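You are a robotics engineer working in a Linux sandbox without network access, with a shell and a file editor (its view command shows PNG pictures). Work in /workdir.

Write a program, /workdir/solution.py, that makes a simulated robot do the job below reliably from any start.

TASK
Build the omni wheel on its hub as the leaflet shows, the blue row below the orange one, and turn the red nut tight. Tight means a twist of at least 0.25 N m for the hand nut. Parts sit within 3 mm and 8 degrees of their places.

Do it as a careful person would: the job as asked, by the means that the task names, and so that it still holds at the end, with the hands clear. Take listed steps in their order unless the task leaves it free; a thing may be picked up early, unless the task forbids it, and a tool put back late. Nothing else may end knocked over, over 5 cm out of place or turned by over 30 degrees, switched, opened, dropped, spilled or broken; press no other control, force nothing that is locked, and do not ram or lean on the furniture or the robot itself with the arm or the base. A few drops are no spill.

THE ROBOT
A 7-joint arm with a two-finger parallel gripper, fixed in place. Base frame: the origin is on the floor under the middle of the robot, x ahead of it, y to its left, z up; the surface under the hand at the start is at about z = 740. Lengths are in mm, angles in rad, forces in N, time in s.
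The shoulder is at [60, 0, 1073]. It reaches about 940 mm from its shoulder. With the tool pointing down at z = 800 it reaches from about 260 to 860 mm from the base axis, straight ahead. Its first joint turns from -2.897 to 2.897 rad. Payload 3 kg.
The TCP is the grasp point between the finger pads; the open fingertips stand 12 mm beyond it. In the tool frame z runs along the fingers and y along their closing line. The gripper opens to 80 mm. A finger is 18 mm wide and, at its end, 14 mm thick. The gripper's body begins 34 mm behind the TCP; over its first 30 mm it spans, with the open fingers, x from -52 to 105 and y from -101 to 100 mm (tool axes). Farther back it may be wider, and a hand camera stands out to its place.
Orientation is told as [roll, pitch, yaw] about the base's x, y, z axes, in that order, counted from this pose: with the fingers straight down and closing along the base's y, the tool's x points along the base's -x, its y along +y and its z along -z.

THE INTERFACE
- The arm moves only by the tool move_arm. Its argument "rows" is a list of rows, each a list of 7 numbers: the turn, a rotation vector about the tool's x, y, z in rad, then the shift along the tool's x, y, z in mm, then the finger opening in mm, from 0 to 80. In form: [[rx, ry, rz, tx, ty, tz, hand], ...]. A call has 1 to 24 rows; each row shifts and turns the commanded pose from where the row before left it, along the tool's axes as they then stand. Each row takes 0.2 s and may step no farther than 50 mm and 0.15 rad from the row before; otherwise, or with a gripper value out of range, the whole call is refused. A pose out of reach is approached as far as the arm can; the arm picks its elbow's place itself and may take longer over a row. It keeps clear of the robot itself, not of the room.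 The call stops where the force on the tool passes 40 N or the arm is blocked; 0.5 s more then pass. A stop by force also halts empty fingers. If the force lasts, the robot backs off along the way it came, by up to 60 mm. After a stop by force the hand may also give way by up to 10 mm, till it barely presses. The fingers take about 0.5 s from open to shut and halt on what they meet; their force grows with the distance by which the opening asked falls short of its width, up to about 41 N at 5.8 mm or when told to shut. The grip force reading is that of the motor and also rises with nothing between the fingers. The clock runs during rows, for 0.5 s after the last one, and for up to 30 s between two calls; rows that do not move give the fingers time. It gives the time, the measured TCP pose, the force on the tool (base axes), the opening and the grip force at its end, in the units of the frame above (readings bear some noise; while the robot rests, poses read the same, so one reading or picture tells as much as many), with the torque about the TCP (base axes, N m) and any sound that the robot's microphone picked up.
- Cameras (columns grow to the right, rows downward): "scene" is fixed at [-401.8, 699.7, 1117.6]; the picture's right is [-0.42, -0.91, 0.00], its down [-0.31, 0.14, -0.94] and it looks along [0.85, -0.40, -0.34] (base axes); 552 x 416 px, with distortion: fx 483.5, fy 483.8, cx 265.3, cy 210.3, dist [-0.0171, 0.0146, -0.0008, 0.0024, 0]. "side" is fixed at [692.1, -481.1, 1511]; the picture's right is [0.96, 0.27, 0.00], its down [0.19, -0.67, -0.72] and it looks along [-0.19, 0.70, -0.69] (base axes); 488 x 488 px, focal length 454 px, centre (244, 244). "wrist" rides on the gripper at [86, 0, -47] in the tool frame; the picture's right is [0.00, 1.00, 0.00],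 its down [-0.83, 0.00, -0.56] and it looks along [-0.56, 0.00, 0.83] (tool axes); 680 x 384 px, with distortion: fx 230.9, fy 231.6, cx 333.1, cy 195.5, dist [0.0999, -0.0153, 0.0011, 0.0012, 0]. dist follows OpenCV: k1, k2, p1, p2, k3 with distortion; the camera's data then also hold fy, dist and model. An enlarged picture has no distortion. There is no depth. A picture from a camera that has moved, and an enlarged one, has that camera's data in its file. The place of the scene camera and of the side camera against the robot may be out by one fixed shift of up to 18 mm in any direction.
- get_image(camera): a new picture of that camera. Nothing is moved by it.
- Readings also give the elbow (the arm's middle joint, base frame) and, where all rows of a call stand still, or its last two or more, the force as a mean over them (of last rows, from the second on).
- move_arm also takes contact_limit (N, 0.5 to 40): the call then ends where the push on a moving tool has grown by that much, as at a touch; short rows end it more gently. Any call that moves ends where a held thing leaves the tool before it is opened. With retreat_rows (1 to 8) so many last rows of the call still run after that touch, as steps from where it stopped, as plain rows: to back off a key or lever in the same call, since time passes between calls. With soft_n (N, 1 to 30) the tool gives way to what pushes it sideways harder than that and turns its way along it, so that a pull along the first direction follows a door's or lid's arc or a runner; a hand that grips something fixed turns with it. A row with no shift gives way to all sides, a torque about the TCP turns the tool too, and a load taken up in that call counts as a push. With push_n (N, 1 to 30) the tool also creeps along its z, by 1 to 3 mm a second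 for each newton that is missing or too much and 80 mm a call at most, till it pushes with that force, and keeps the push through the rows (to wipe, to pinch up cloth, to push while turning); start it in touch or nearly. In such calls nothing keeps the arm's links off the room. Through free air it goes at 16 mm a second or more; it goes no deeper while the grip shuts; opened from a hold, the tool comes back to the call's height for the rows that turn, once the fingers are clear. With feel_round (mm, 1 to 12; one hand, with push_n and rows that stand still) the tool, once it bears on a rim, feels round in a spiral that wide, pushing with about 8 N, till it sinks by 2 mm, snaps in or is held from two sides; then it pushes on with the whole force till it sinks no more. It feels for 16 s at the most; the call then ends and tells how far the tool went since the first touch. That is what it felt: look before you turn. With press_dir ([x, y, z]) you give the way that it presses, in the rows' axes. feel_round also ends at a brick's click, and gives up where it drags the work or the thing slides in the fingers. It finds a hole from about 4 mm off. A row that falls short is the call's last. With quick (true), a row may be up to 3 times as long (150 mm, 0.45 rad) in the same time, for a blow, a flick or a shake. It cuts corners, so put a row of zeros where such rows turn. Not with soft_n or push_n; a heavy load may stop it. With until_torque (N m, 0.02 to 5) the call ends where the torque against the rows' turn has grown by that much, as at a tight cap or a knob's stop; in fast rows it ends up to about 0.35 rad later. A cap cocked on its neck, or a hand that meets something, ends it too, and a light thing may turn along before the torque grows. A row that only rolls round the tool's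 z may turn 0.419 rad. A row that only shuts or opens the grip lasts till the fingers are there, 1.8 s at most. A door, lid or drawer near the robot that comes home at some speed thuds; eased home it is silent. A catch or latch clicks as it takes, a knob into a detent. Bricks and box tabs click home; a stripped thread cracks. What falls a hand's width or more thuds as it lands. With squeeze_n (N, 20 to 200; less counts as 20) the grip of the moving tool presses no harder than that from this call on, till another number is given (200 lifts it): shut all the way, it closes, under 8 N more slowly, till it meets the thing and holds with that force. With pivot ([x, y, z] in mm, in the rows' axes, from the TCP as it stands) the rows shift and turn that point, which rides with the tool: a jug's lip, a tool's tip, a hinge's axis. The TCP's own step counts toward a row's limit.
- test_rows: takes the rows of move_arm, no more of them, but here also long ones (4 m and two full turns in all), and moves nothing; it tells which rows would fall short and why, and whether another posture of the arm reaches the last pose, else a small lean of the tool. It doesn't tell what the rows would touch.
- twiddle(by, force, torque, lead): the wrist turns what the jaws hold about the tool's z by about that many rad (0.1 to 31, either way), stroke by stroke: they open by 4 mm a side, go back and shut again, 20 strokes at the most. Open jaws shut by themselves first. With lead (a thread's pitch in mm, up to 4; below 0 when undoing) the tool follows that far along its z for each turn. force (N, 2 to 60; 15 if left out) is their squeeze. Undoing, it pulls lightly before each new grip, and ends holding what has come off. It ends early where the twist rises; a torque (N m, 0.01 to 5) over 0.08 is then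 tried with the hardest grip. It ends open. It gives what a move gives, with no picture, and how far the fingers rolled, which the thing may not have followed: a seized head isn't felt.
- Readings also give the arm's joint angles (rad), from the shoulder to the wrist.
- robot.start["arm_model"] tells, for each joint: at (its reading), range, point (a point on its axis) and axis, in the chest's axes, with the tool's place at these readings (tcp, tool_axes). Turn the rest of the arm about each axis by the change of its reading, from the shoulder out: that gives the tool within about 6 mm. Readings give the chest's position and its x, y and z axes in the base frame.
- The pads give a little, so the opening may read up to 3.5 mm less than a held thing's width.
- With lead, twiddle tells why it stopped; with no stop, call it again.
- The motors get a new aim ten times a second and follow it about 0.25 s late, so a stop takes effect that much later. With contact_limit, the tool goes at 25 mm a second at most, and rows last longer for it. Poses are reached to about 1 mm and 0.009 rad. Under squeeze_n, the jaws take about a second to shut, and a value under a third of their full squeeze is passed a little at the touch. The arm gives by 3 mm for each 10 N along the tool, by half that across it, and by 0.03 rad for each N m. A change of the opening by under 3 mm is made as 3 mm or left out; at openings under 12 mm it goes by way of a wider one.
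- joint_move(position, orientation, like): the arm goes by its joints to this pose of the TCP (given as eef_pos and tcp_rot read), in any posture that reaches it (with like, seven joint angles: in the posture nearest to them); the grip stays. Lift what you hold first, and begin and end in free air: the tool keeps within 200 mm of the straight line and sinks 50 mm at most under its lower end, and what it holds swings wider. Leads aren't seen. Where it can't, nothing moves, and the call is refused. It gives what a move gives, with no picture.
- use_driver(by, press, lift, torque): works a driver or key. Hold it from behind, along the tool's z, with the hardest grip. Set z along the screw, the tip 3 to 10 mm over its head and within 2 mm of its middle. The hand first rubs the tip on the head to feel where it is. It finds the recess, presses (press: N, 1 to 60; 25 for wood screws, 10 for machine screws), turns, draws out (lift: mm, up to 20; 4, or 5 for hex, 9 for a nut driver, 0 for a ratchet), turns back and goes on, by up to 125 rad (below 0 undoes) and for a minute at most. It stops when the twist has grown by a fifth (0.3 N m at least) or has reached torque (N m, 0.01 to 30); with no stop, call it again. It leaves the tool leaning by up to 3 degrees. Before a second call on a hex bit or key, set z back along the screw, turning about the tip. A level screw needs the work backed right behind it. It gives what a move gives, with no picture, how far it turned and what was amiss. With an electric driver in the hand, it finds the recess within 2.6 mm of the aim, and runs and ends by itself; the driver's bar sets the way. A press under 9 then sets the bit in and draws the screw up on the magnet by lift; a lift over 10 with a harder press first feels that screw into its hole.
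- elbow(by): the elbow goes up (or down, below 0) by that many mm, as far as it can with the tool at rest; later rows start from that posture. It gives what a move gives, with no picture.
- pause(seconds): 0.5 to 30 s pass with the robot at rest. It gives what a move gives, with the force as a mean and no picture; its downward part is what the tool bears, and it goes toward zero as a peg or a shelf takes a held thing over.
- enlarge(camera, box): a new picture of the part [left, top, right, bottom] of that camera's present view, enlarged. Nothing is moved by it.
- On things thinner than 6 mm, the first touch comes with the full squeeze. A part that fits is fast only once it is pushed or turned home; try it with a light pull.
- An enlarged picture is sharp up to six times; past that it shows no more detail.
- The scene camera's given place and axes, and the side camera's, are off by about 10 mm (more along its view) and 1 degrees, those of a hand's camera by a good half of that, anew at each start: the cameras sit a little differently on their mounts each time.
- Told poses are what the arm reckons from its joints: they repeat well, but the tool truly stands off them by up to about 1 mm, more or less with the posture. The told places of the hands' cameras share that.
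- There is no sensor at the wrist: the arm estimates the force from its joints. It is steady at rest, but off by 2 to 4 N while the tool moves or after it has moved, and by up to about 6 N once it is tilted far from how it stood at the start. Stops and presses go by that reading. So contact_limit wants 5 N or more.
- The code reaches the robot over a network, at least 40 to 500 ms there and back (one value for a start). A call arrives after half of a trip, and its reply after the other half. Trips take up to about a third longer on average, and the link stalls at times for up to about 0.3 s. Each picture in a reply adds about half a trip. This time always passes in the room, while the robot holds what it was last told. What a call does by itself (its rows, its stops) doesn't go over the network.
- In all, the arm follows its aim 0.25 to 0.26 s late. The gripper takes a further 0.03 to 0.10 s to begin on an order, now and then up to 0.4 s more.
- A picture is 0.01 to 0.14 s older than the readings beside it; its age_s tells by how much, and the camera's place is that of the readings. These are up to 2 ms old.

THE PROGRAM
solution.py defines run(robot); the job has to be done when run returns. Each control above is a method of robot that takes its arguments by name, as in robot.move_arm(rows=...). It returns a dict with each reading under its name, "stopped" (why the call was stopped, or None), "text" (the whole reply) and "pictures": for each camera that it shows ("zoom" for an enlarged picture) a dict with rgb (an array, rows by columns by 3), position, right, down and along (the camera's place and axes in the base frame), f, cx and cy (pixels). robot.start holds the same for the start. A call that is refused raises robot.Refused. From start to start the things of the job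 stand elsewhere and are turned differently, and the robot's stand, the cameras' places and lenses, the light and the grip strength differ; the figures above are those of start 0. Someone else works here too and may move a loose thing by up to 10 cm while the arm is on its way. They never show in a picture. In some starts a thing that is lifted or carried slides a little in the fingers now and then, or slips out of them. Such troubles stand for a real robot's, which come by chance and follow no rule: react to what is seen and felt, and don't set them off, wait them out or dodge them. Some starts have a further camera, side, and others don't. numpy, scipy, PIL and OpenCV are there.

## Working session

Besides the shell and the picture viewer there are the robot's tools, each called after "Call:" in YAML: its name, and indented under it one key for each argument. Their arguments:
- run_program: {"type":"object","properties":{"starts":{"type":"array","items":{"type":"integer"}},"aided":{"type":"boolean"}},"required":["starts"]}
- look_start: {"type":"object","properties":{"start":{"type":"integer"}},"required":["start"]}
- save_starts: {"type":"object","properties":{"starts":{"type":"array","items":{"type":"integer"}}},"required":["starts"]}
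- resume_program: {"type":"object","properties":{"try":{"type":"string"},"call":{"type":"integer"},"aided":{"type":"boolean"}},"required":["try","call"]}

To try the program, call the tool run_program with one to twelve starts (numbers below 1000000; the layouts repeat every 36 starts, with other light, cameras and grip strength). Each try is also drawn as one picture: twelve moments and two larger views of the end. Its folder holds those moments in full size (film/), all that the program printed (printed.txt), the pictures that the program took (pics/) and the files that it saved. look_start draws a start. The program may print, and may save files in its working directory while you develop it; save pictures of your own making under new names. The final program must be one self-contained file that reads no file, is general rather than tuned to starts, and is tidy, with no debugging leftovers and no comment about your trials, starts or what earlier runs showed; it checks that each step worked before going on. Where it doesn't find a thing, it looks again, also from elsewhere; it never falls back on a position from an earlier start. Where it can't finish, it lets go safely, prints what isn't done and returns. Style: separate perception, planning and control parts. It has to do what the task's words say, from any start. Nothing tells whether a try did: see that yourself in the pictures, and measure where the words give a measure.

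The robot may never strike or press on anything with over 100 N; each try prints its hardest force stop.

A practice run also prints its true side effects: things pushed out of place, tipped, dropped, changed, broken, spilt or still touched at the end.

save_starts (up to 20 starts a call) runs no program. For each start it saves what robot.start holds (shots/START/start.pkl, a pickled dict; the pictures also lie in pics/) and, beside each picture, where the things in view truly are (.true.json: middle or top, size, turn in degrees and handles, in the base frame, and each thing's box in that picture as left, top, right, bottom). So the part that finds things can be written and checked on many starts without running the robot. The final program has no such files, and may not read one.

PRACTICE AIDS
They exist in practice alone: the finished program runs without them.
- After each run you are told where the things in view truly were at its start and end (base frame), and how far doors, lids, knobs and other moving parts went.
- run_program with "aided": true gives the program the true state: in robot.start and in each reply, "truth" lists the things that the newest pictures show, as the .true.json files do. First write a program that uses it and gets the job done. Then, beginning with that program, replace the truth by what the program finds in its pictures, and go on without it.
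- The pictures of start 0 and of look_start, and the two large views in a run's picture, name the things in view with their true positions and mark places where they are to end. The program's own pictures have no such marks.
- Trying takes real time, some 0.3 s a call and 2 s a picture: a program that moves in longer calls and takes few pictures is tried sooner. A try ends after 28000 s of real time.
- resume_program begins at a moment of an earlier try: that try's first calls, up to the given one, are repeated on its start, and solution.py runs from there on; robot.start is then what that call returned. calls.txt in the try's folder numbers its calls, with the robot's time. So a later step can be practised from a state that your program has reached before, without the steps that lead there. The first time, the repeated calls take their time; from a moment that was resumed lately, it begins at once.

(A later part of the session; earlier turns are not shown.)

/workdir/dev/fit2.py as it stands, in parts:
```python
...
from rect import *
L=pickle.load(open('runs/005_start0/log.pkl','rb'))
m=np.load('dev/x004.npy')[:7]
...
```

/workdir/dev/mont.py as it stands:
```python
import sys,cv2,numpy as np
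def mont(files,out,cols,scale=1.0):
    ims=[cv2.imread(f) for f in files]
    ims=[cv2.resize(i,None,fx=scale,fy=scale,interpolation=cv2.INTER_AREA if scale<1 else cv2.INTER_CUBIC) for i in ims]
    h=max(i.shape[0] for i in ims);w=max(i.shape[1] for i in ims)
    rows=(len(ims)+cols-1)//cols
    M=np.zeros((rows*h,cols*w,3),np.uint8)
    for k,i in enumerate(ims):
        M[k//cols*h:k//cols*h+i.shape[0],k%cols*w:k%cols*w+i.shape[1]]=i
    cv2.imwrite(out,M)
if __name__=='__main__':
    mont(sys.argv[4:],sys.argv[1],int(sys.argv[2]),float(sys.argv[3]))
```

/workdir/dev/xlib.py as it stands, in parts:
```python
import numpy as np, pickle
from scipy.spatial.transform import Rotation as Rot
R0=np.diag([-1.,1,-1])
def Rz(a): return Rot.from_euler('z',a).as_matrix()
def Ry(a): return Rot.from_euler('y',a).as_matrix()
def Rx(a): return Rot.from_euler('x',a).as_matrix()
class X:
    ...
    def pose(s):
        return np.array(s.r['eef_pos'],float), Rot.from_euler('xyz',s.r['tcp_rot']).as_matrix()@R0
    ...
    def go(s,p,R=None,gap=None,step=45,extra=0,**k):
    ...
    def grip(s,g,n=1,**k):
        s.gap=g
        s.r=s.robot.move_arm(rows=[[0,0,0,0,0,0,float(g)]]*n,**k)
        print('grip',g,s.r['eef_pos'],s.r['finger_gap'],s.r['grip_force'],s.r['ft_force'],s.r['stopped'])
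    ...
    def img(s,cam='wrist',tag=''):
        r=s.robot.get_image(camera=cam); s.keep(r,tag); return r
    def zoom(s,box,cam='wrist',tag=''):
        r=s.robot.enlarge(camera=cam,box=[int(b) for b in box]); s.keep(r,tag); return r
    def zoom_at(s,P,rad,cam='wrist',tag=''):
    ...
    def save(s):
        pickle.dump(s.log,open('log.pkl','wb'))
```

Call:
run_program:
  starts: [2,4,7,11,16,25]

```text
start 2: the program ran to its end; ended at 11 s after 8 calls; force stops 0; side effects: none; picture: runs/006_start2/film.png
truly, at the start (base frame, mm): slotted carrier middle [215.0, 469.0, 747.0], turned -114.0 degrees; wheel roller middle [361.0, 284.0, 751.0], turned -165.0 degrees; wheel roller middle [529.0, 512.0, 751.0], turned 152.0 degrees; wheel roller middle [609.0, 71.0, 751.0], turned -169.0 degrees; wheel roller middle [498.0, 145.0, 751.0], turned 154.0 degrees; wheel roller middle [776.0, 82.0, 751.0], turned -180.0 degrees; wheel roller middle [533.0, 214.0, 755.0], turned 55.0 degrees; plain cover middle [34.0, 678.0, 744.0], turned -24.0 degrees; slotted carrier middle [351.0, 617.0, 747.0], turned -41.0 degrees; wheel roller middle [399.0, 379.0, 751.0], turned 149.0 degrees; wheel roller middle [695.0, 271.0, 755.0], turned 63.0 degrees; wheel roller middle [467.0, 231.0, 753.0], turned -131.0 degrees; wheel roller middle [784.0, 325.0, 751.0], turned 136.0 degrees; wheel roller middle [569.0, 118.0, 751.0], turned -102.0 degrees; wheel roller middle [410.0, 201.0, 751.0], turned 159.0 degrees; plain cover middle [199.0, 820.0, 744.0], turned -144.0 degrees
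truly, at the end (base frame, mm): slotted carrier middle [215.0, 469.0, 747.0], turned -114.0 degrees; wheel roller middle [361.0, 284.0, 751.0], turned -165.0 degrees; wheel roller middle [529.0, 512.0, 751.0], turned 152.0 degrees; wheel roller middle [609.0, 71.0, 751.0], turned -169.0 degrees; wheel roller middle [498.0, 145.0, 751.0], turned 154.0 degrees; wheel roller middle [776.0, 82.0, 751.0], turned -180.0 degrees; wheel roller middle [533.0, 214.0, 755.0], turned 55.0 degrees; plain cover middle [34.0, 678.0, 744.0], turned -24.0 degrees; slotted carrier middle [351.0, 617.0, 747.0], turned -41.0 degrees; wheel roller middle [399.0, 379.0, 751.0], turned 149.0 degrees; wheel roller middle [695.0, 271.0, 755.0], turned 63.0 degrees; wheel roller middle [467.0, 231.0, 753.0], turned -131.0 degrees; wheel roller middle [784.0, 325.0, 751.0], turned 136.0 degrees; wheel roller middle [569.0, 118.0, 751.0], turned -102.0 degrees; wheel roller middle [410.0, 201.0, 751.0], turned 159.0 degrees; plain cover middle [199.0, 820.0, 744.0], turned -144.0 degrees

start 4: the program ran to its end; ended at 10 s after 8 calls; force stops 0; side effects: none; picture: runs/006_start4/film.png
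truly, at the start (base frame, mm): slotted carrier middle [165.0, 424.0, 747.0], turned 149.0 degrees; wheel roller middle [363.0, 285.0, 751.0], turned 89.0 degrees; wheel roller middle [422.0, 140.0, 751.0], turned 165.0 degrees; wheel roller middle [772.0, 261.0, 751.0], turned 27.0 degrees; wheel roller middle [678.0, 100.0, 751.0], turned 9.0 degrees; wheel roller middle [555.0, -3.0, 751.0], turned 115.0 degrees; wheel roller middle [832.0, 169.0, 751.0], turned -56.0 degrees; plain cover middle [31.0, 638.0, 744.0], turned -35.0 degrees; slotted carrier middle [304.0, 580.0, 747.0], turned -65.0 degrees; wheel roller middle [484.0, 85.0, 751.0], turned -21.0 degrees; wheel roller middle [523.0, 427.0, 751.0], turned 158.0 degrees; wheel roller middle [599.0, 348.0, 751.0], turned 109.0 degrees; wheel roller middle [292.0, 245.0, 751.0], turned -76.0 degrees; wheel roller middle [474.0, 497.0, 751.0], turned -126.0 degrees; wheel roller middle [697.0, 281.0, 751.0], turned -143.0 degrees; plain cover middle [164.0, 810.0, 744.0], turned -45.0 degrees
truly, at the end (base frame, mm): slotted carrier middle [165.0, 424.0, 747.0], turned 149.0 degrees; wheel roller middle [363.0, 285.0, 751.0], turned 89.0 degrees; wheel roller middle [422.0, 140.0, 751.0], turned 165.0 degrees; wheel roller middle [772.0, 261.0, 751.0], turned 27.0 degrees; wheel roller middle [678.0, 100.0, 751.0], turned 9.0 degrees; wheel roller middle [555.0, -3.0, 751.0], turned 115.0 degrees; wheel roller middle [832.0, 169.0, 751.0], turned -56.0 degrees; plain cover middle [31.0, 638.0, 744.0], turned -35.0 degrees; slotted carrier middle [304.0, 580.0, 747.0], turned -65.0 degrees; wheel roller middle [484.0, 85.0, 751.0], turned -21.0 degrees; wheel roller middle [523.0, 427.0, 751.0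], turned 158.0 degrees; wheel roller middle [599.0, 348.0, 751.0], turned 109.0 degrees; wheel roller middle [292.0, 245.0, 751.0], turned -76.0 degrees; wheel roller middle [474.0, 497.0, 751.0], turned -126.0 degrees; wheel roller middle [697.0, 281.0, 751.0], turned -143.0 degrees; plain cover middle [164.0, 810.0, 744.0], turned -45.0 degrees

start 7: the program ran to its end; ended at 10 s after 8 calls; force stops 0; side effects: none; picture: runs/006_start7/film.png
truly, at the start (base frame, mm): slotted carrier middle [512.0, 236.0, 747.0], turned -145.0 degrees; wheel roller middle [808.0, -187.0, 751.0], turned -177.0 degrees; wheel roller middle [641.0, -506.0, 751.0], turned -4.0 degrees; wheel roller middle [549.0, -104.0, 751.0], turned 41.0 degrees; wheel roller middle [489.0, -368.0, 751.0], turned 106.0 degrees; wheel roller middle [496.0, -285.0, 751.0], turned 110.0 degrees; wheel roller middle [677.0, -420.0, 751.0], turned -98.0 degrees; plain cover middle [599.0, 475.0, 744.0], turned -73.0 degrees; slotted carrier middle [743.0, 206.0, 747.0], turned -73.0 degrees; wheel roller middle [770.0, 58.0, 751.0], turned -19.0 degrees; wheel roller middle [565.0, 38.0, 751.0], turned -27.0 degrees; wheel roller middle [818.0, -6.0, 751.0], turned -81.0 degrees; wheel roller middle [493.0, -143.0, 751.0], turned -81.0 degrees; wheel roller middle [727.0, -176.0, 755.0], turned -172.0 degrees; wheel roller middle [808.0, -106.0, 751.0], turned -130.0 degrees; plain cover middle [793.0, 427.0, 744.0], turned -85.0 degrees
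truly, at the end (base frame, mm): slotted carrier middle [512.0, 236.0, 747.0], turned -145.0 degrees; wheel roller middle [808.0, -187.0, 751.0], turned -177.0 degrees; wheel roller middle [641.0, -506.0, 751.0], turned -4.0 degrees; wheel roller middle [549.0, -104.0, 751.0], turned 41.0 degrees; wheel roller middle [489.0, -368.0, 751.0], turned 106.0 degrees; wheel roller middle [496.0, -285.0, 751.0], turned 110.0 degrees; wheel roller middle [677.0, -420.0, 751.0], turned -98.0 degrees; plain cover middle [599.0, 475.0, 744.0], turned -73.0 degrees; slotted carrier middle [743.0, 206.0, 747.0], turned -73.0 degrees; wheel roller middle [770.0, 58.0, 751.0], turned -19.0 degrees; wheel roller middle [565.0, 38.0, 751.0], turned -27.0 degrees; wheel roller middle [818.0, -6.0, 751.0], turned -81.0 degrees; wheel roller middle [493.0, -143.0, 751.0], turned -81.0 degrees; wheel roller middle [727.0, -176.0, 755.0], turned -172.0 degrees; wheel roller middle [808.0, -106.0, 751.0], turned -130.0 degrees; plain cover middle [793.0, 427.0, 744.0], turned -85.0 degrees

start 11: the program ran to its end; ended at 11 s after 8 calls; force stops 0; side effects: none; picture: runs/006_start11/film.png
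truly, at the start (base frame, mm): slotted carrier middle [504.0, -16.0, 747.0], turned 96.0 degrees; wheel roller middle [885.0, -329.0, 751.0], turned 90.0 degrees; wheel roller middle [432.0, -353.0, 751.0], turned 108.0 degrees; wheel roller middle [738.0, -216.0, 751.0], turned 22.0 degrees; wheel roller middle [717.0, -30.0, 751.0], turned -110.0 degrees; wheel roller middle [559.0, -522.0, 751.0], turned 20.0 degrees; wheel roller middle [717.0, -363.0, 751.0], turned -165.0 degrees; plain cover middle [528.0, 388.0, 744.0], turned -23.0 degrees; slotted carrier middle [712.0, 184.0, 747.0], turned -92.0 degrees; wheel roller middle [626.0, -117.0, 752.0], turned -111.0 degrees; wheel roller middle [506.0, -216.0, 755.0], turned 47.0 degrees; wheel roller middle [708.0, -442.0, 751.0], turned -115.0 degrees; wheel roller middle [636.0, -458.0, 751.0], turned -137.0 degrees; wheel roller middle [745.0, -98.0, 751.0], turned 18.0 degrees; wheel roller middle [437.0, -239.0, 751.0], turned -1.0 degrees; plain cover middle [746.0, 397.0, 744.0], turned 149.0 degrees
truly, at the end (base frame, mm): slotted carrier middle [504.0, -16.0, 747.0], turned 96.0 degrees; wheel roller middle [885.0, -329.0, 751.0], turned 90.0 degrees; wheel roller middle [432.0, -353.0, 751.0], turned 108.0 degrees; wheel roller middle [738.0, -216.0, 751.0], turned 22.0 degrees; wheel roller middle [717.0, -30.0, 751.0], turned -110.0 degrees; wheel roller middle [559.0, -522.0, 751.0], turned 20.0 degrees; wheel roller middle [717.0, -363.0, 751.0], turned -165.0 degrees; plain cover middle [528.0, 388.0, 744.0], turned -23.0 degrees; slotted carrier middle [712.0, 184.0, 747.0], turned -92.0 degrees; wheel roller middle [626.0, -117.0, 752.0], turned -111.0 degrees; wheel roller middle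 [506.0, -216.0, 755.0], turned 47.0 degrees; wheel roller middle [708.0, -442.0, 751.0], turned -115.0 degrees; wheel roller middle [636.0, -458.0, 751.0], turned -137.0 degrees; wheel roller middle [745.0, -98.0, 751.0], turned 18.0 degrees; wheel roller middle [437.0, -239.0, 751.0], turned -1.0 degrees; plain cover middle [746.0, 397.0, 744.0], turned 149.0 degrees

start 16: the program ran to its end; ended at 9 s after 8 calls; force stops 0; side effects: none; picture: runs/006_start16/film.png
truly, at the start (base frame, mm): slotted carrier middle [339.0, 136.0, 747.0], turned -154.0 degrees; wheel roller middle [491.0, -441.0, 751.0], turned 119.0 degrees; wheel roller middle [535.0, -553.0, 751.0], turned 88.0 degrees; wheel roller middle [336.0, -440.0, 751.0], turned 1.0 degrees; wheel roller middle [668.0, -309.0, 751.0], turned -147.0 degrees; wheel roller middle [287.0, -15.0, 751.0], turned -30.0 degrees; wheel roller middle [403.0, -467.0, 751.0], turned 89.0 degrees; plain cover middle [336.0, 397.0, 744.0], turned 159.0 degrees; slotted carrier middle [553.0, 150.0, 747.0], turned -103.0 degrees; wheel roller middle [302.0, -320.0, 751.0], turned 69.0 degrees; wheel roller middle [305.0, -225.0, 751.0], turned -105.0 degrees; wheel roller middle [358.0, -46.0, 751.0], turned -180.0 degrees; wheel roller middle [425.0, -138.0, 751.0], turned 4.0 degrees; wheel roller middle [351.0, -124.0, 751.0], turned 49.0 degrees; wheel roller middle [605.0, -121.0, 751.0], turned -66.0 degrees; plain cover middle [537.0, 367.0, 744.0], turned -89.0 degrees
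truly, at the end (base frame, mm): slotted carrier middle [339.0, 136.0, 747.0], turned -154.0 degrees; wheel roller middle [491.0, -441.0, 751.0], turned 119.0 degrees; wheel roller middle [535.0, -553.0, 751.0], turned 88.0 degrees; wheel roller middle [336.0, -440.0, 751.0], turned 1.0 degrees; wheel roller middle [668.0, -309.0, 751.0], turned -147.0 degrees; wheel roller middle [287.0, -15.0, 751.0], turned -30.0 degrees; wheel roller middle [403.0, -467.0, 751.0], turned 89.0 degrees; plain cover middle [336.0, 397.0, 744.0], turned 159.0 degrees; slotted carrier middle [553.0, 150.0, 747.0], turned -103.0 degrees; wheel roller middle [302.0, -320.0, 751.0], turned 69.0 degrees; wheel roller middle [305.0, -225.0, 751.0], turned -105.0 degrees; wheel roller middle [358.0, -46.0, 751.0], turned -180.0 degrees; wheel roller middle [425.0, -138.0, 751.0], turned 4.0 degrees; wheel roller middle [351.0, -124.0, 751.0], turned 49.0 degrees; wheel roller middle [605.0, -121.0, 751.0], turned -66.0 degrees; plain cover middle [537.0, 367.0, 744.0], turned -89.0 degrees

start 25: the program ran to its end; ended at 11 s after 8 calls; force stops 0; side effects: none; picture: runs/006_start25/film.png
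truly, at the start (base frame, mm): slotted carrier middle [528.0, 138.0, 747.0], turned 158.0 degrees; wheel roller middle [488.0, -392.0, 751.0], turned -52.0 degrees; wheel roller middle [763.0, -488.0, 751.0], turned -31.0 degrees; wheel roller middle [574.0, -311.0, 755.0], turned 8.0 degrees; wheel roller middle [494.0, -169.0, 751.0], turned -151.0 degrees; wheel roller middle [705.0, -163.0, 751.0], turned 20.0 degrees; wheel roller middle [533.0, -229.0, 751.0], turned 18.0 degrees; plain cover middle [544.0, 399.0, 744.0], turned 51.0 degrees; slotted carrier middle [733.0, 146.0, 747.0], turned -86.0 degrees; wheel roller middle [822.0, -169.0, 751.0], turned -94.0 degrees; wheel roller middle [508.0, -32.0, 751.0], turned -11.0 degrees; wheel roller middle [799.0, -24.0, 751.0], turned 72.0 degrees; wheel roller middle [580.0, -24.0, 751.0], turned 179.0 degrees; wheel roller middle [795.0, -299.0, 751.0], turned -45.0 degrees; wheel roller middle [681.0, -97.0, 759.0], turned 176.0 degrees; plain cover middle [816.0, 346.0, 744.0], turned -79.0 degrees
truly, at the end (base frame, mm): slotted carrier middle [528.0, 138.0, 747.0], turned 158.0 degrees; wheel roller middle [488.0, -392.0, 751.0], turned -52.0 degrees; wheel roller middle [763.0, -488.0, 751.0], turned -31.0 degrees; wheel roller middle [574.0, -311.0, 755.0], turned 8.0 degrees; wheel roller middle [494.0, -169.0, 751.0], turned -151.0 degrees; wheel roller middle [705.0, -163.0, 751.0], turned 20.0 degrees; wheel roller middle [533.0, -229.0, 751.0], turned 18.0 degrees; plain cover middle [544.0, 399.0, 744.0], turned 51.0 degrees; slotted carrier middle [733.0, 146.0, 747.0], turned -86.0 degrees; wheel roller middle [822.0, -169.0, 751.0], turned -94.0 degrees; wheel roller middle [508.0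, -32.0, 751.0], turned -11.0 degrees; wheel roller middle [799.0, -24.0, 751.0], turned 72.0 degrees; wheel roller middle [580.0, -24.0, 751.0], turned 179.0 degrees; wheel roller middle [795.0, -299.0, 751.0], turned -45.0 degrees; wheel roller middle [681.0, -97.0, 759.0], turned 176.0 degrees; plain cover middle [816.0, 346.0, 744.0], turned -79.0 degrees
```

```bash
cd /workdir; python3 dev/mont.py dev/m.png 4 0.7 $(for d in runs/0{06,07,08,09,10,11}_*; do ls $d/pics/*wrist.png | tail -4; done)
```

```text
ls: cannot access 'runs/007_*/pics/*wrist.png': No such file or directory
ls: cannot access 'runs/008_*/pics/*wrist.png': No such file or directory
ls: cannot access 'runs/009_*/pics/*wrist.png': No such file or directory
ls: cannot access 'runs/010_*/pics/*wrist.png': No such file or directory
ls: cannot access 'runs/011_*/pics/*wrist.png': No such file or directory
```

View /workdir/dev/m.png

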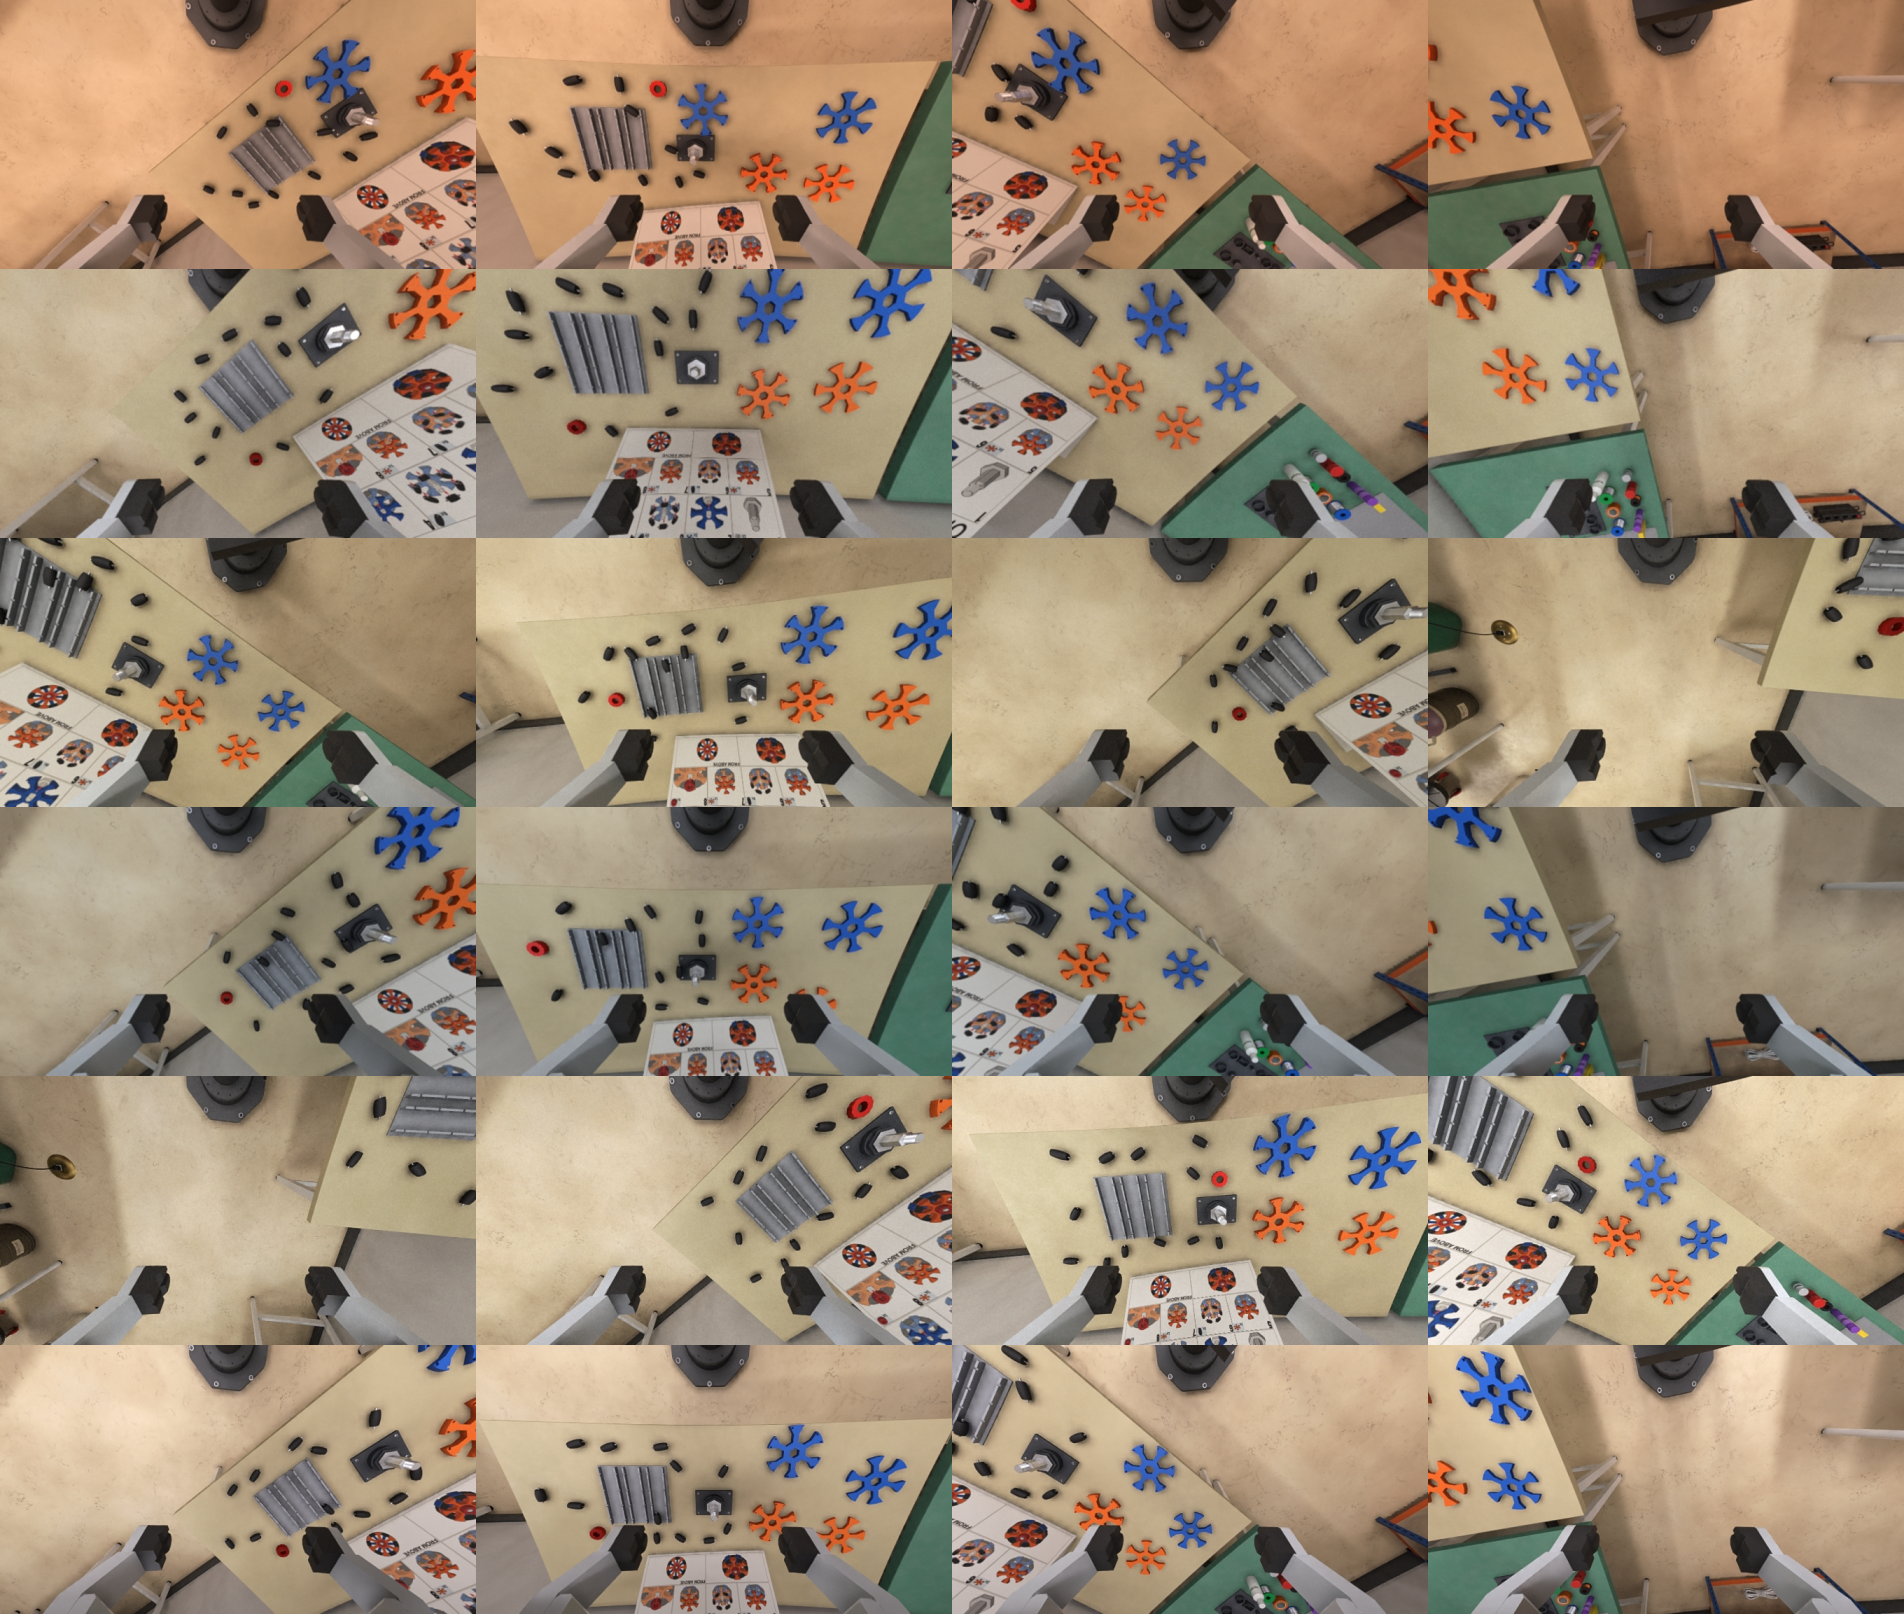

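```bash
cd /workdir; cat > dev/e4.py <<'E'
def fine(x,p,R,n=3):
    for i in range(n):
        q,Q=x.pose()
        if np.linalg.norm(q-p)<0.25 and Rot.from_matrix(Q@R.T).magnitude()<0.003: break
        x.go(p,R,extra=1)
def run(robot):
    x=X(robot)
    B=np.array([268.87,333.02,740.5]);R=Rz(np.radians(56.45-30))@R0
    x.go(B+[0,0,60],R); fine(x,B+[0,0,60],R)
    x.go(B+[0,0,14.5],R,step=12); fine(x,B+[0,0,14.5],R)
    x.img(tag='pre')
    x.grip(0,4)
    x.go(B+[0,0,140],R,step=25)
    x.img(tag='held'); x.zoom([0,0,680,384],tag='held')
    H=np.array([505.9,307.6,0]);R=Rz(0.267+np.radians(30))@R0
    x.go(H+[0,0,880],R,step=25); fine(x,H+[0,0,860],R)
    x.zoom([0,0,680,384],tag='over')
    x.go(H+[0,0,835],R,step=5,contact_limit=8); 
    x.go(H+[0,0,795],R,step=5,contact_limit=8); 
    x.zoom_at(H+[0,0,800],80,'scene','on')
    x.grip(66,4)
    x.zoom_at(H+[0,0,800],80,'scene','on')
    x.go(H+[0,0,900],R,step=25)
    x.zoom([0,0,680,384],tag='on')
    Q=np.array([438.24,225.14,751.0]);R=Rz(0.813)@R0
    x.go(Q+[0,0,150],R,40); x.go(Q+[0,0,40],R); fine(x,Q+[0,0,40],R)
    x.go(Q+[0,0,3.5],R,step=12); fine(x,Q+[0,0,3.5],R)
    x.zoom([190,220,480,384],tag='pre')
    x.grip(0,4)
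    x.zoom([190,220,480,384],tag='held')
    x.go(Q+[0,0,140],R,step=25)
    x.zoom([190,220,480,384],tag='held')
    x.zoom_at(Q+[0,0,140],35,'scene','held')
    for k in (2,):
        a=0.267+k*np.pi/3
        P=H+65.6*Rz(a)[:,0]+[0,0,784.5]
        R=Rz(a)@Ry(np.radians(20))@Rz(-np.pi/2)@R0
        P=P-3.5*R[:,2]
        x.go(P+[0,0,100],R); x.go(P+[0,0,20],R,step=20); fine(x,P+[0,0,20],R)
        x.zoom([190,220,480,384],tag='over')
        x.img(tag='over')
        x.go(P+[0,0,-3],R,step=3,contact_limit=6)
        x.zoom([190,220,480,384],tag='in')
        x.zoom_at(P,60,'scene','in')
        x.grip(28,4)
        x.go(P-70*R[:,2],R,step=20)
        x.zoom_at(P,45,tag='after')
    x.save()
E
cat dev/xlib.py dev/e4.py > solution.py
```

```text
(no output)
```

Call:
run_program:
  starts: [0]

```text
start 0: the program ran to its end; ended at 69 s after 53 calls; force stops 0; side effects: none; picture: runs/007_start0/film.png
truly, at the start (base frame, mm): slotted carrier middle [269.0, 333.0, 747.0], turned 56.0 degrees; wheel roller middle [589.0, 236.0, 751.0], turned 103.0 degrees; wheel roller middle [366.0, 241.0, 751.0], turned -105.0 degrees; wheel roller middle [602.0, 150.0, 755.0], turned -132.0 degrees; wheel roller middle [614.0, 421.0, 751.0], turned -173.0 degrees; wheel roller middle [899.0, 87.0, 751.0], turned -8.0 degrees; wheel roller middle [438.0, 225.0, 751.0], turned -134.0 degrees; plain cover middle [181.0, 559.0, 744.0], turned -69.0 degrees; slotted carrier middle [398.0, 482.0, 747.0], turned -46.0 degrees; wheel roller middle [372.0, 173.0, 751.0], turned -138.0 degrees; wheel roller middle [515.0, 26.0, 751.0], turned -65.0 degrees; wheel roller middle [632.0, -81.0, 751.0], turned 163.0 degrees; wheel roller middle [490.0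, 83.0, 751.0], turned 33.0 degrees; wheel roller middle [808.0, 233.0, 751.0], turned 147.0 degrees; wheel roller middle [854.0, 13.0, 751.0], turned -89.0 degrees; plain cover middle [384.0, 723.0, 744.0], turned 144.0 degrees
truly, at the end (base frame, mm): slotted carrier middle [506.0, 307.0, 781.0], turned 75.0 degrees; wheel roller middle [589.0, 236.0, 751.0], turned 103.0 degrees; wheel roller middle [366.0, 241.0, 751.0], turned -105.0 degrees; wheel roller middle [602.0, 150.0, 755.0], turned -132.0 degrees; wheel roller middle [614.0, 421.0, 751.0], turned -173.0 degrees; wheel roller middle [899.0, 87.0, 751.0], turned -8.0 degrees; wheel roller middle [460.0, 353.0, 785.0], turned -135.0 degrees; plain cover middle [181.0, 559.0, 744.0], turned -69.0 degrees; slotted carrier middle [398.0, 482.0, 747.0], turned -46.0 degrees; wheel roller middle [372.0, 173.0, 751.0], turned -138.0 degrees; wheel roller middle [515.0, 26.0, 751.0], turned -65.0 degrees; wheel roller middle [632.0, -81.0, 751.0], turned 163.0 degrees; wheel roller middle [490.0, 83.0, 751.0], turned 33.0 degrees; wheel roller middle [808.0, 233.0, 751.0], turned 147.0 degrees; wheel roller middle [854.0, 13.0, 751.0], turned -89.0 degrees; plain cover middle [384.0, 723.0, 744.0], turned 144.0 degrees
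 8. ] [ 0.      0.     -0.0036] stopped in row 9: the force on the tool changed by as much as was asked; the commanded pose now lies on the row's line, as far along as the tool got F [-0.4, -1.3, 0.9] gap 57.4 41.2 t 28.8
grip 66 [505.7, 307.3, 803.0] 65.5 0.0 [0.0, -0.6, -0.8] None
go [505.9 307.6 900. ] err [0.4 0.5 0. ] [0.     0.     0.0054] None F [-1.2, 0.2, 0.0] gap 65.5 0.0 t 33.4
go [438.2 225.1 901. ] err [-0.14 -0.14 -0.1 ] [ 0.0007  0.0007 -0.006 ] None F [-0.2, 1.3, -0.1] gap 39.4 0.1 t 35.5
go [438.2 225.1 791. ] err [0.36 0.36 0.4 ] [-0.0029  0.0027  0.    ] None F [1.0, -0.2, 0.6] gap 39.4 0.1 t 36.9
go [438.2 225.1 791. ] err [0.06 0.36 0.1 ] [-0.0015  0.0014 -0.    ] None F [0.8, -0.1, 0.6] gap 39.4 0.0 t 38.1
go [438.2 225.1 791. ] err [-0.54 -0.64  0.  ] [-0.0015  0.0014 -0.    ] None F [0.6, 0.5, 0.4] gap 39.4 0.1 t 39.4
go [438.2 225.1 791. ] err [ 0.66 -0.04 -0.2 ] [-0.0015  0.0014 -0.    ] None F [0.3, -0.1, -0.6] gap 39.4 0.1 t 40.7
go [438.2 225.1 754.5] err [-0.54  0.26 -0.2 ] [ 0.0065 -0.0034  0.    ] None F [-1.0, -0.9, 0.4] gap 39.4 0.1 t 42.4
go [438.2 225.1 754.5] err [-0.04 -0.14 -0.3 ] [-0.0015  0.0014 -0.    ] None F [-0.3, 0.0, -0.2] gap 39.4 0.1 t 43.6
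go [438.2 225.1 754.5] err [ 0.06 -0.24 -0.2 ] [-0.0015  0.0014 -0.    ] None F [-0.3, 0.1, -0.2] gap 39.4 0.0 t 44.9
go [438.2 225.1 754.5] err [ 0.36 -0.24  0.9 ] [-0.0015  0.0014 -0.    ] None F [-0.8, 0.1, 0.3] gap 39.4 0.0 t 46.2
grip 0 [438.4, 224.9, 755.3] 20.0 40.8 [-0.4, 0.1, -0.3] None
go [438.2 225.1 891. ] err [ 0.26 -0.34  0.  ] [0.0049 0.0023 0.    ] None F [-0.6, -0.4, 1.1] gap 20.0 41.0 t 51.6
go [458.4 354.6 887.8] err [-0.32  0.61 -0.79] [0.     0.     0.0014] None F [-1.4, -0.1, 0.5] gap 20.0 41.2 t 54.2
go [458.4 354.6 807.8] err [ 0.28 -1.19  0.61] [0.0022 0.0022 0.0034] None F [-1.9, 0.8, 1.2] gap 20.0 41.1 t 55.9
go [458.4 354.6 807.8] err [-0.52  0.11 -0.39] [-0.002  -0.0049  0.0024] None F [-1.0, 0.2, -2.2] gap 20.0 41.2 t 57.2
go [458.4 354.6 807.8] err [ 0.38  0.01 -0.29] [ 0.0007  0.0036 -0.0076] None F [-0.2, 1.2, -1.7] gap 20.0 40.7 t 58.4
go [458.4 354.6 807.8] err [ 0.48 -0.09  0.51] [0.0007 0.0036 0.0014] None F [-0.6, 0.7, -0.8] gap 20.0 40.7 t 59.7
go [458.4 354.6 784.8] err [-0.02  0.71  0.41] [-0.0021 -0.0049 -0.0006] None F [-1.0, 1.1, 1.0] gap 20.0 40.8 t 63.2
grip 28 [458.4, 355.2, 785.3] 28.1 0.1 [-0.9, 0.7, 0.4] None
go [441.4 371.4 853.6] err [-0.81 -1.13 -1.07] [0.0022 0.0022 0.0014] None F [-0.3, 0.2, -0.5] gap 28.1 0.1 t 67.8
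```

```bash
cd /workdir; head -20 runs/007_start0/printed.txt | cut -c1-170; cat > dev/show.py <<'E'
import sys,pickle,cv2,numpy as np
def tile(ims,cols,out,sc=1):
    ims=[cv2.resize(i,None,fx=sc,fy=sc,interpolation=cv2.INTER_AREA) for i in ims]
    h=max(i.shape[0] for i in ims);w=max(i.shape[1] for i in ims)
    A=np.zeros((h*((len(ims)+cols-1)//cols),w*cols,3),np.uint8)
    for k,i in enumerate(ims): A[k//cols*h:k//cols*h+i.shape[0],k%cols*w:k%cols*w+i.shape[1]]=i
    cv2.imwrite(out,A)
if __name__=='__main__':
    L=pickle.load(open(sys.argv[1]+'/log.pkl','rb'))
    ids=eval(sys.argv[4]) if len(sys.argv)>4 else range(len(L))
    ims=[]
    for i in ids:
        im=L[i]['pic']['rgb'][...,::-1].copy();cv2.putText(im,f"{i} {L[i]['tag']}",(5,22),0,.8,(0,255,0),2);ims.append(im)
    tile(ims,int(sys.argv[2]),'dev/m.png',float(sys.argv[3]))
E
python3 dev/show.py runs/007_start0 4 0.7
```

```text
go [268.9 333.  800.5] err [-0.27 -0.42  0.1 ] [ 0.0036 -0.0027  0.0014] None F [-0.7, -0.5, 0.8] gap 80.0 0.1 t 1.9
go [268.9 333.  800.5] err [ 0.13  0.18 -0.4 ] [-0.0031  0.0018  0.0004] None F [0.6, 0.6, -1.1] gap 80.0 0.1 t 3.2
go [268.9 333.  800.5] err [ 0.13  0.18 -0.3 ] [-0.0031  0.0018  0.0004] None F [0.5, 0.6, -1.1] gap 80.0 0.1 t 4.5
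go [268.9 333.  800.5] err [-0.07  0.18  0.5 ] [ 0.0049 -0.0009  0.0014] None F [-0.3, -0.7, -1.6] gap 80.0 0.1 t 5.7
go [268.9 333.  755. ] err [ 0.33 -0.52 -0.5 ] [ 0.0027 -0.0009  0.0014] None F [0.0, 0.2, 0.7] gap 80.0 0.1 t 7.4
go [268.9 333.  755. ] err [0.43 0.08 0.3 ] [-0.0036  0.0027 -0.0076] None F [0.4, 0.2, 0.5] gap 80.0 0.1 t 8.7
go [268.9 333.  755. ] err [-0.47  0.28 -0.1 ] [-0.004   0.0013  0.0014] None F [0.4, 0.0, 0.1] gap 80.0 0.1 t 9.9
go [268.9 333.  755. ] err [ 0.23 -0.22  0.  ] [ 0.0054 -0.0018  0.0004] None F [0.2, 1.3, -0.2] gap 80.0 0.0 t 11.2
grip 0 [269.2, 332.8, 755.0] 57.4 40.9 [-0.2, 0.8, -0.6] None
go [268.9 333.  880.5] err [-1.27 -0.02  0.2 ] [ 0.0027 -0.0009  0.0004] None F [-0.2, -0.6, -1.8] gap 57.4 40.4 t 15.7
go [505.9 307.6 880. ] err [0.7 0.2 0.3] [ 0.0021 -0.0021 -0.0036] None F [-2.0, 0.5, -1.6] gap 57.4 40.1 t 19.7
go [505.9 307.6 860. ] err [-0.7 -0.4 -0.2] [-0.0064  0.0007  0.0054] None F [-0.1, 0.1, -0.7] gap 57.4 41.0 t 21.0
go [505.9 307.6 860. ] err [0.4 0.5 0.1] [ 0.0007 -0.0035 -0.0036] None F [-1.3, -0.1, 0.0] gap 57.4 41.0 t 22.2
go [505.9 307.6 860. ] err [0.6 0.3 0.2] [ 0.0014 -0.0042  0.0054] None F [-0.7, -0.1, 0.3] gap 57.4 41.2 t 23.5
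go [505.9 307.6 835. ] err [-0.2 -0.6  0.1] [ 0.0035  0.0064 -0.0036] None F [-1.6, 0.3, -1.1] gap 57.4 40.7 t 26.1
go [505.9 307.6 795. ] err [0.3 0.6 8. ] [ 0.      0.     -0.0036] stopped in row 9: the force on the tool changed by as much as was asked; the commanded pose now lies on
grip 66 [505.7, 307.3, 803.0] 65.5 0.0 [0.0, -0.6, -0.8] None
go [505.9 307.6 900. ] err [0.4 0.5 0. ] [0.     0.     0.0054] None F [-1.2, 0.2, 0.0] gap 65.5 0.0 t 33.4
go [438.2 225.1 901. ] err [-0.14 -0.14 -0.1 ] [ 0.0007  0.0007 -0.006 ] None F [-0.2, 1.3, -0.1] gap 39.4 0.1 t 35.5
go [438.2 225.1 791. ] err [0.36 0.36 0.4 ] [-0.0029  0.0027  0.    ] None F [1.0, -0.2, 0.6] gap 39.4 0.1 t 36.9
```

View /workdir/dev/m.png

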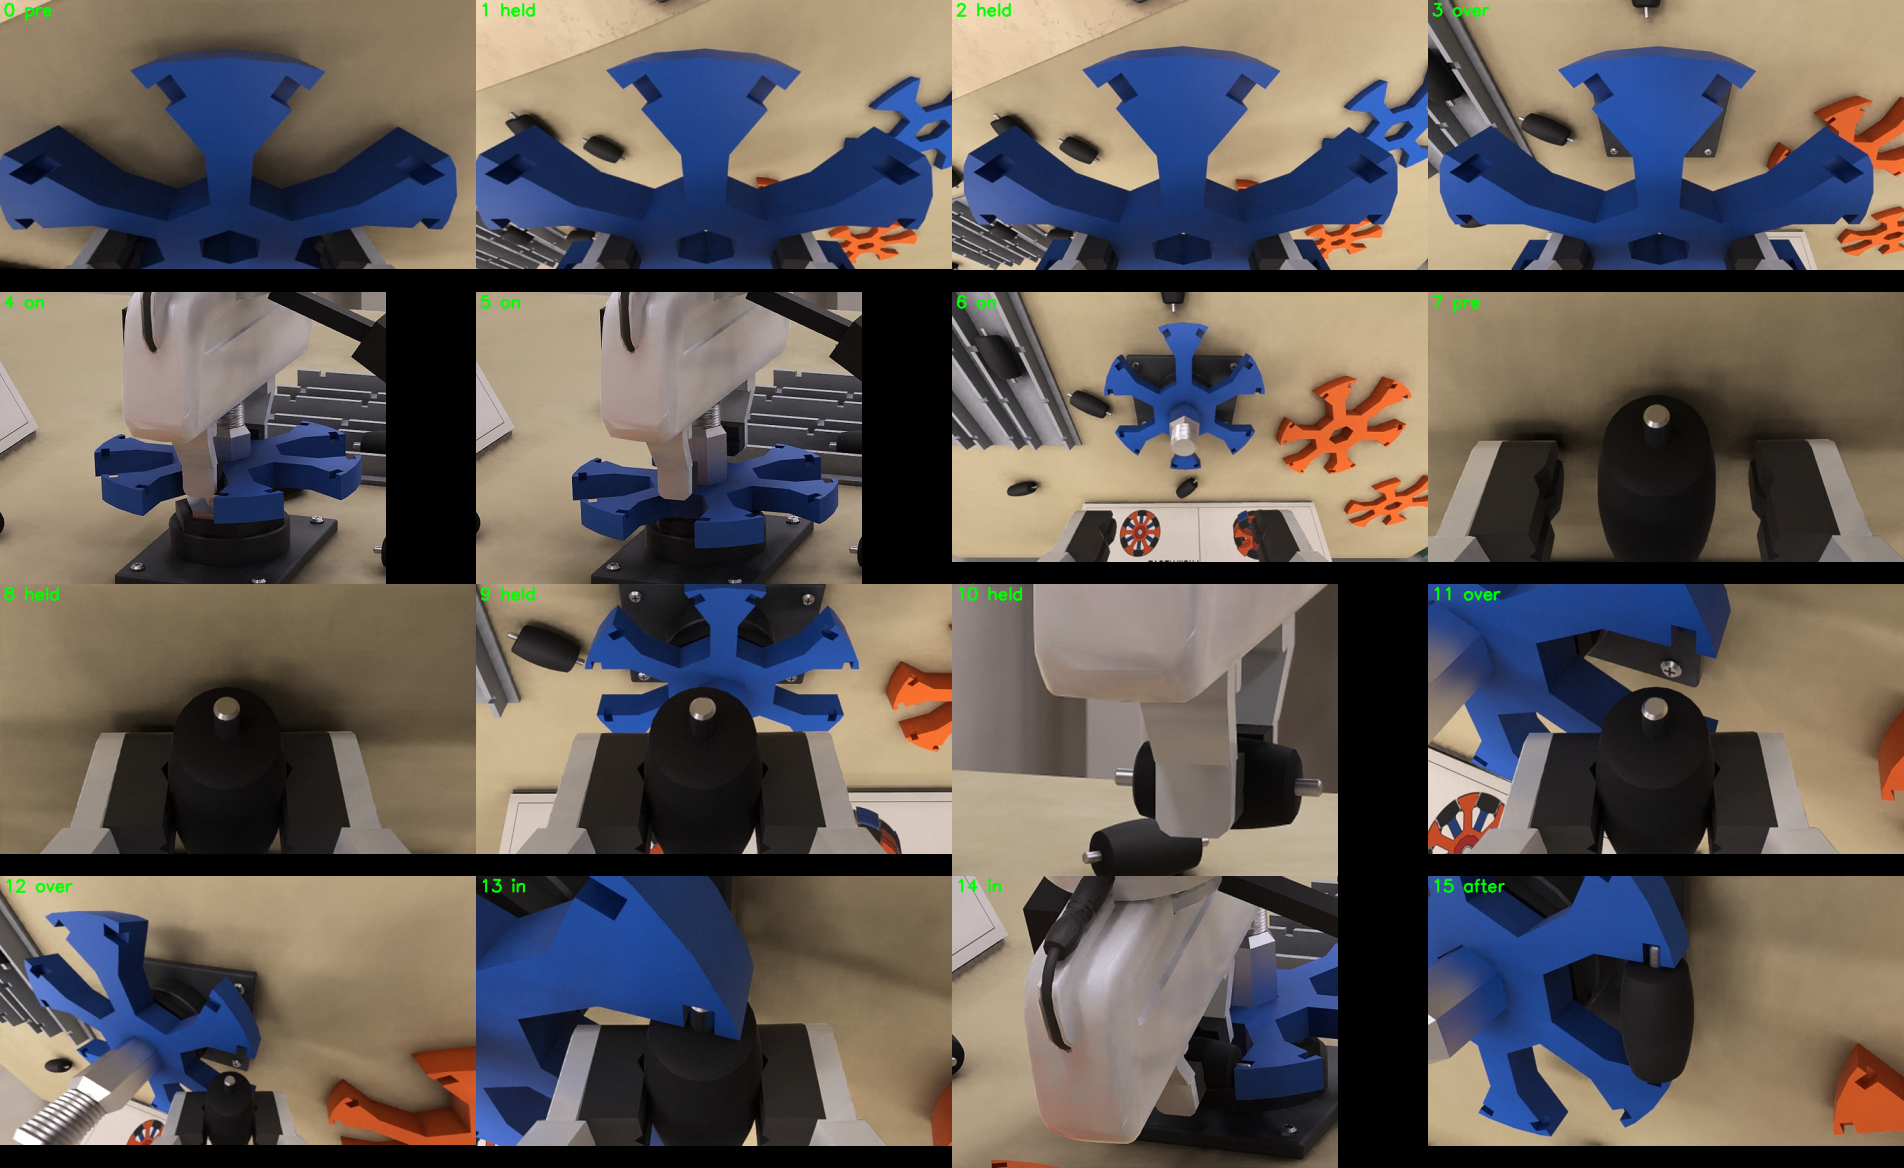

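```bash
cd /workdir; cat > dev/e5.py <<'E'
def run(robot):
    x=X(robot)
    import io,contextlib
    R=Rz(0.6)@R0
    x.go([520,200,930],R,extra=2)
    for ax,st in ((3,0.2),(4,0.2),(5,0.2),(2,0.002),(0,0.002)):
        out=[];p0,Q0=x.pose()
        for i in range(14):
            row=[0,0,0,0,0,0,80.];row[ax]=st if i<9 else -st
            x.r=robot.move_arm(rows=[row]);p,Q=x.pose()
            out.append(np.r_[Q0.T@(p-p0),1000*Rot.from_matrix(Q0.T@Q).as_rotvec()])
        print(ax);print(np.round(np.array(out).T,1)[[0,1,2]+([3+ax] if ax<3 else [])])
    def look(P,yaw,pitch,dist,rad,tag,roll=0):
        R=Rz(yaw)@Ry(pitch)@Rx(roll)@R0
        C=np.array(P)-dist*(R@np.array([-0.5626,0,0.827]))
        x.go(C-R@np.array([86,0,-47.]),R,extra=2)
        x.zoom_at(P,rad,tag=tag)
    with contextlib.redirect_stdout(io.StringIO()):
        look([660,100,750],0.785,0.597,300,130,'K')
        look([660,100,750],0.785,0.0,300,130,'K')
        look([600,150,750],0.785,-0.3,200,50,'K')
        look([660,100,750],-0.785,0.0,300,130,'K')
        x.go([380,300,1150],Rz(0.785)@Ry(-0.3)@R0,extra=2); x.img(tag='L')
        x.go([300,420,1100],Rz(0.4)@Ry(-0.3)@R0,extra=2); x.img(tag='L')
        x.go([500,120,1100],Rz(1.2)@Ry(-0.3)@R0,extra=2); x.img(tag='L')
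    Q=np.array([602,150,755.]);R=Rz(np.radians(48-90))@R0
    x.go(Q+[0,0,120],R,62);x.go(Q+[0,0,30],R);x.go(Q+[0,0,3.5],R,step=5,contact_limit=7)
    x.zoom([190,220,480,384],tag='pre')
    x.grip(0,4)
    x.go(Q+[0,0,80],R,step=15)
    x.zoom([190,220,480,384],tag='held')
    x.go([520,170,835],R,step=30)
    x.go([520,170,754],R,step=10,contact_limit=7)
    x.grip(62,3)
    x.go([520,170,840],R,step=30)
    x.img(tag='after')
    x.save()
E
cat dev/xlib.py dev/e5.py > solution.py; sed -i 's/^import numpy as np, pickle/import numpy as np, pickle\nnp.set_printoptions(linewidth=200,suppress=True)/' solution.py
```

```text
(no output)
```

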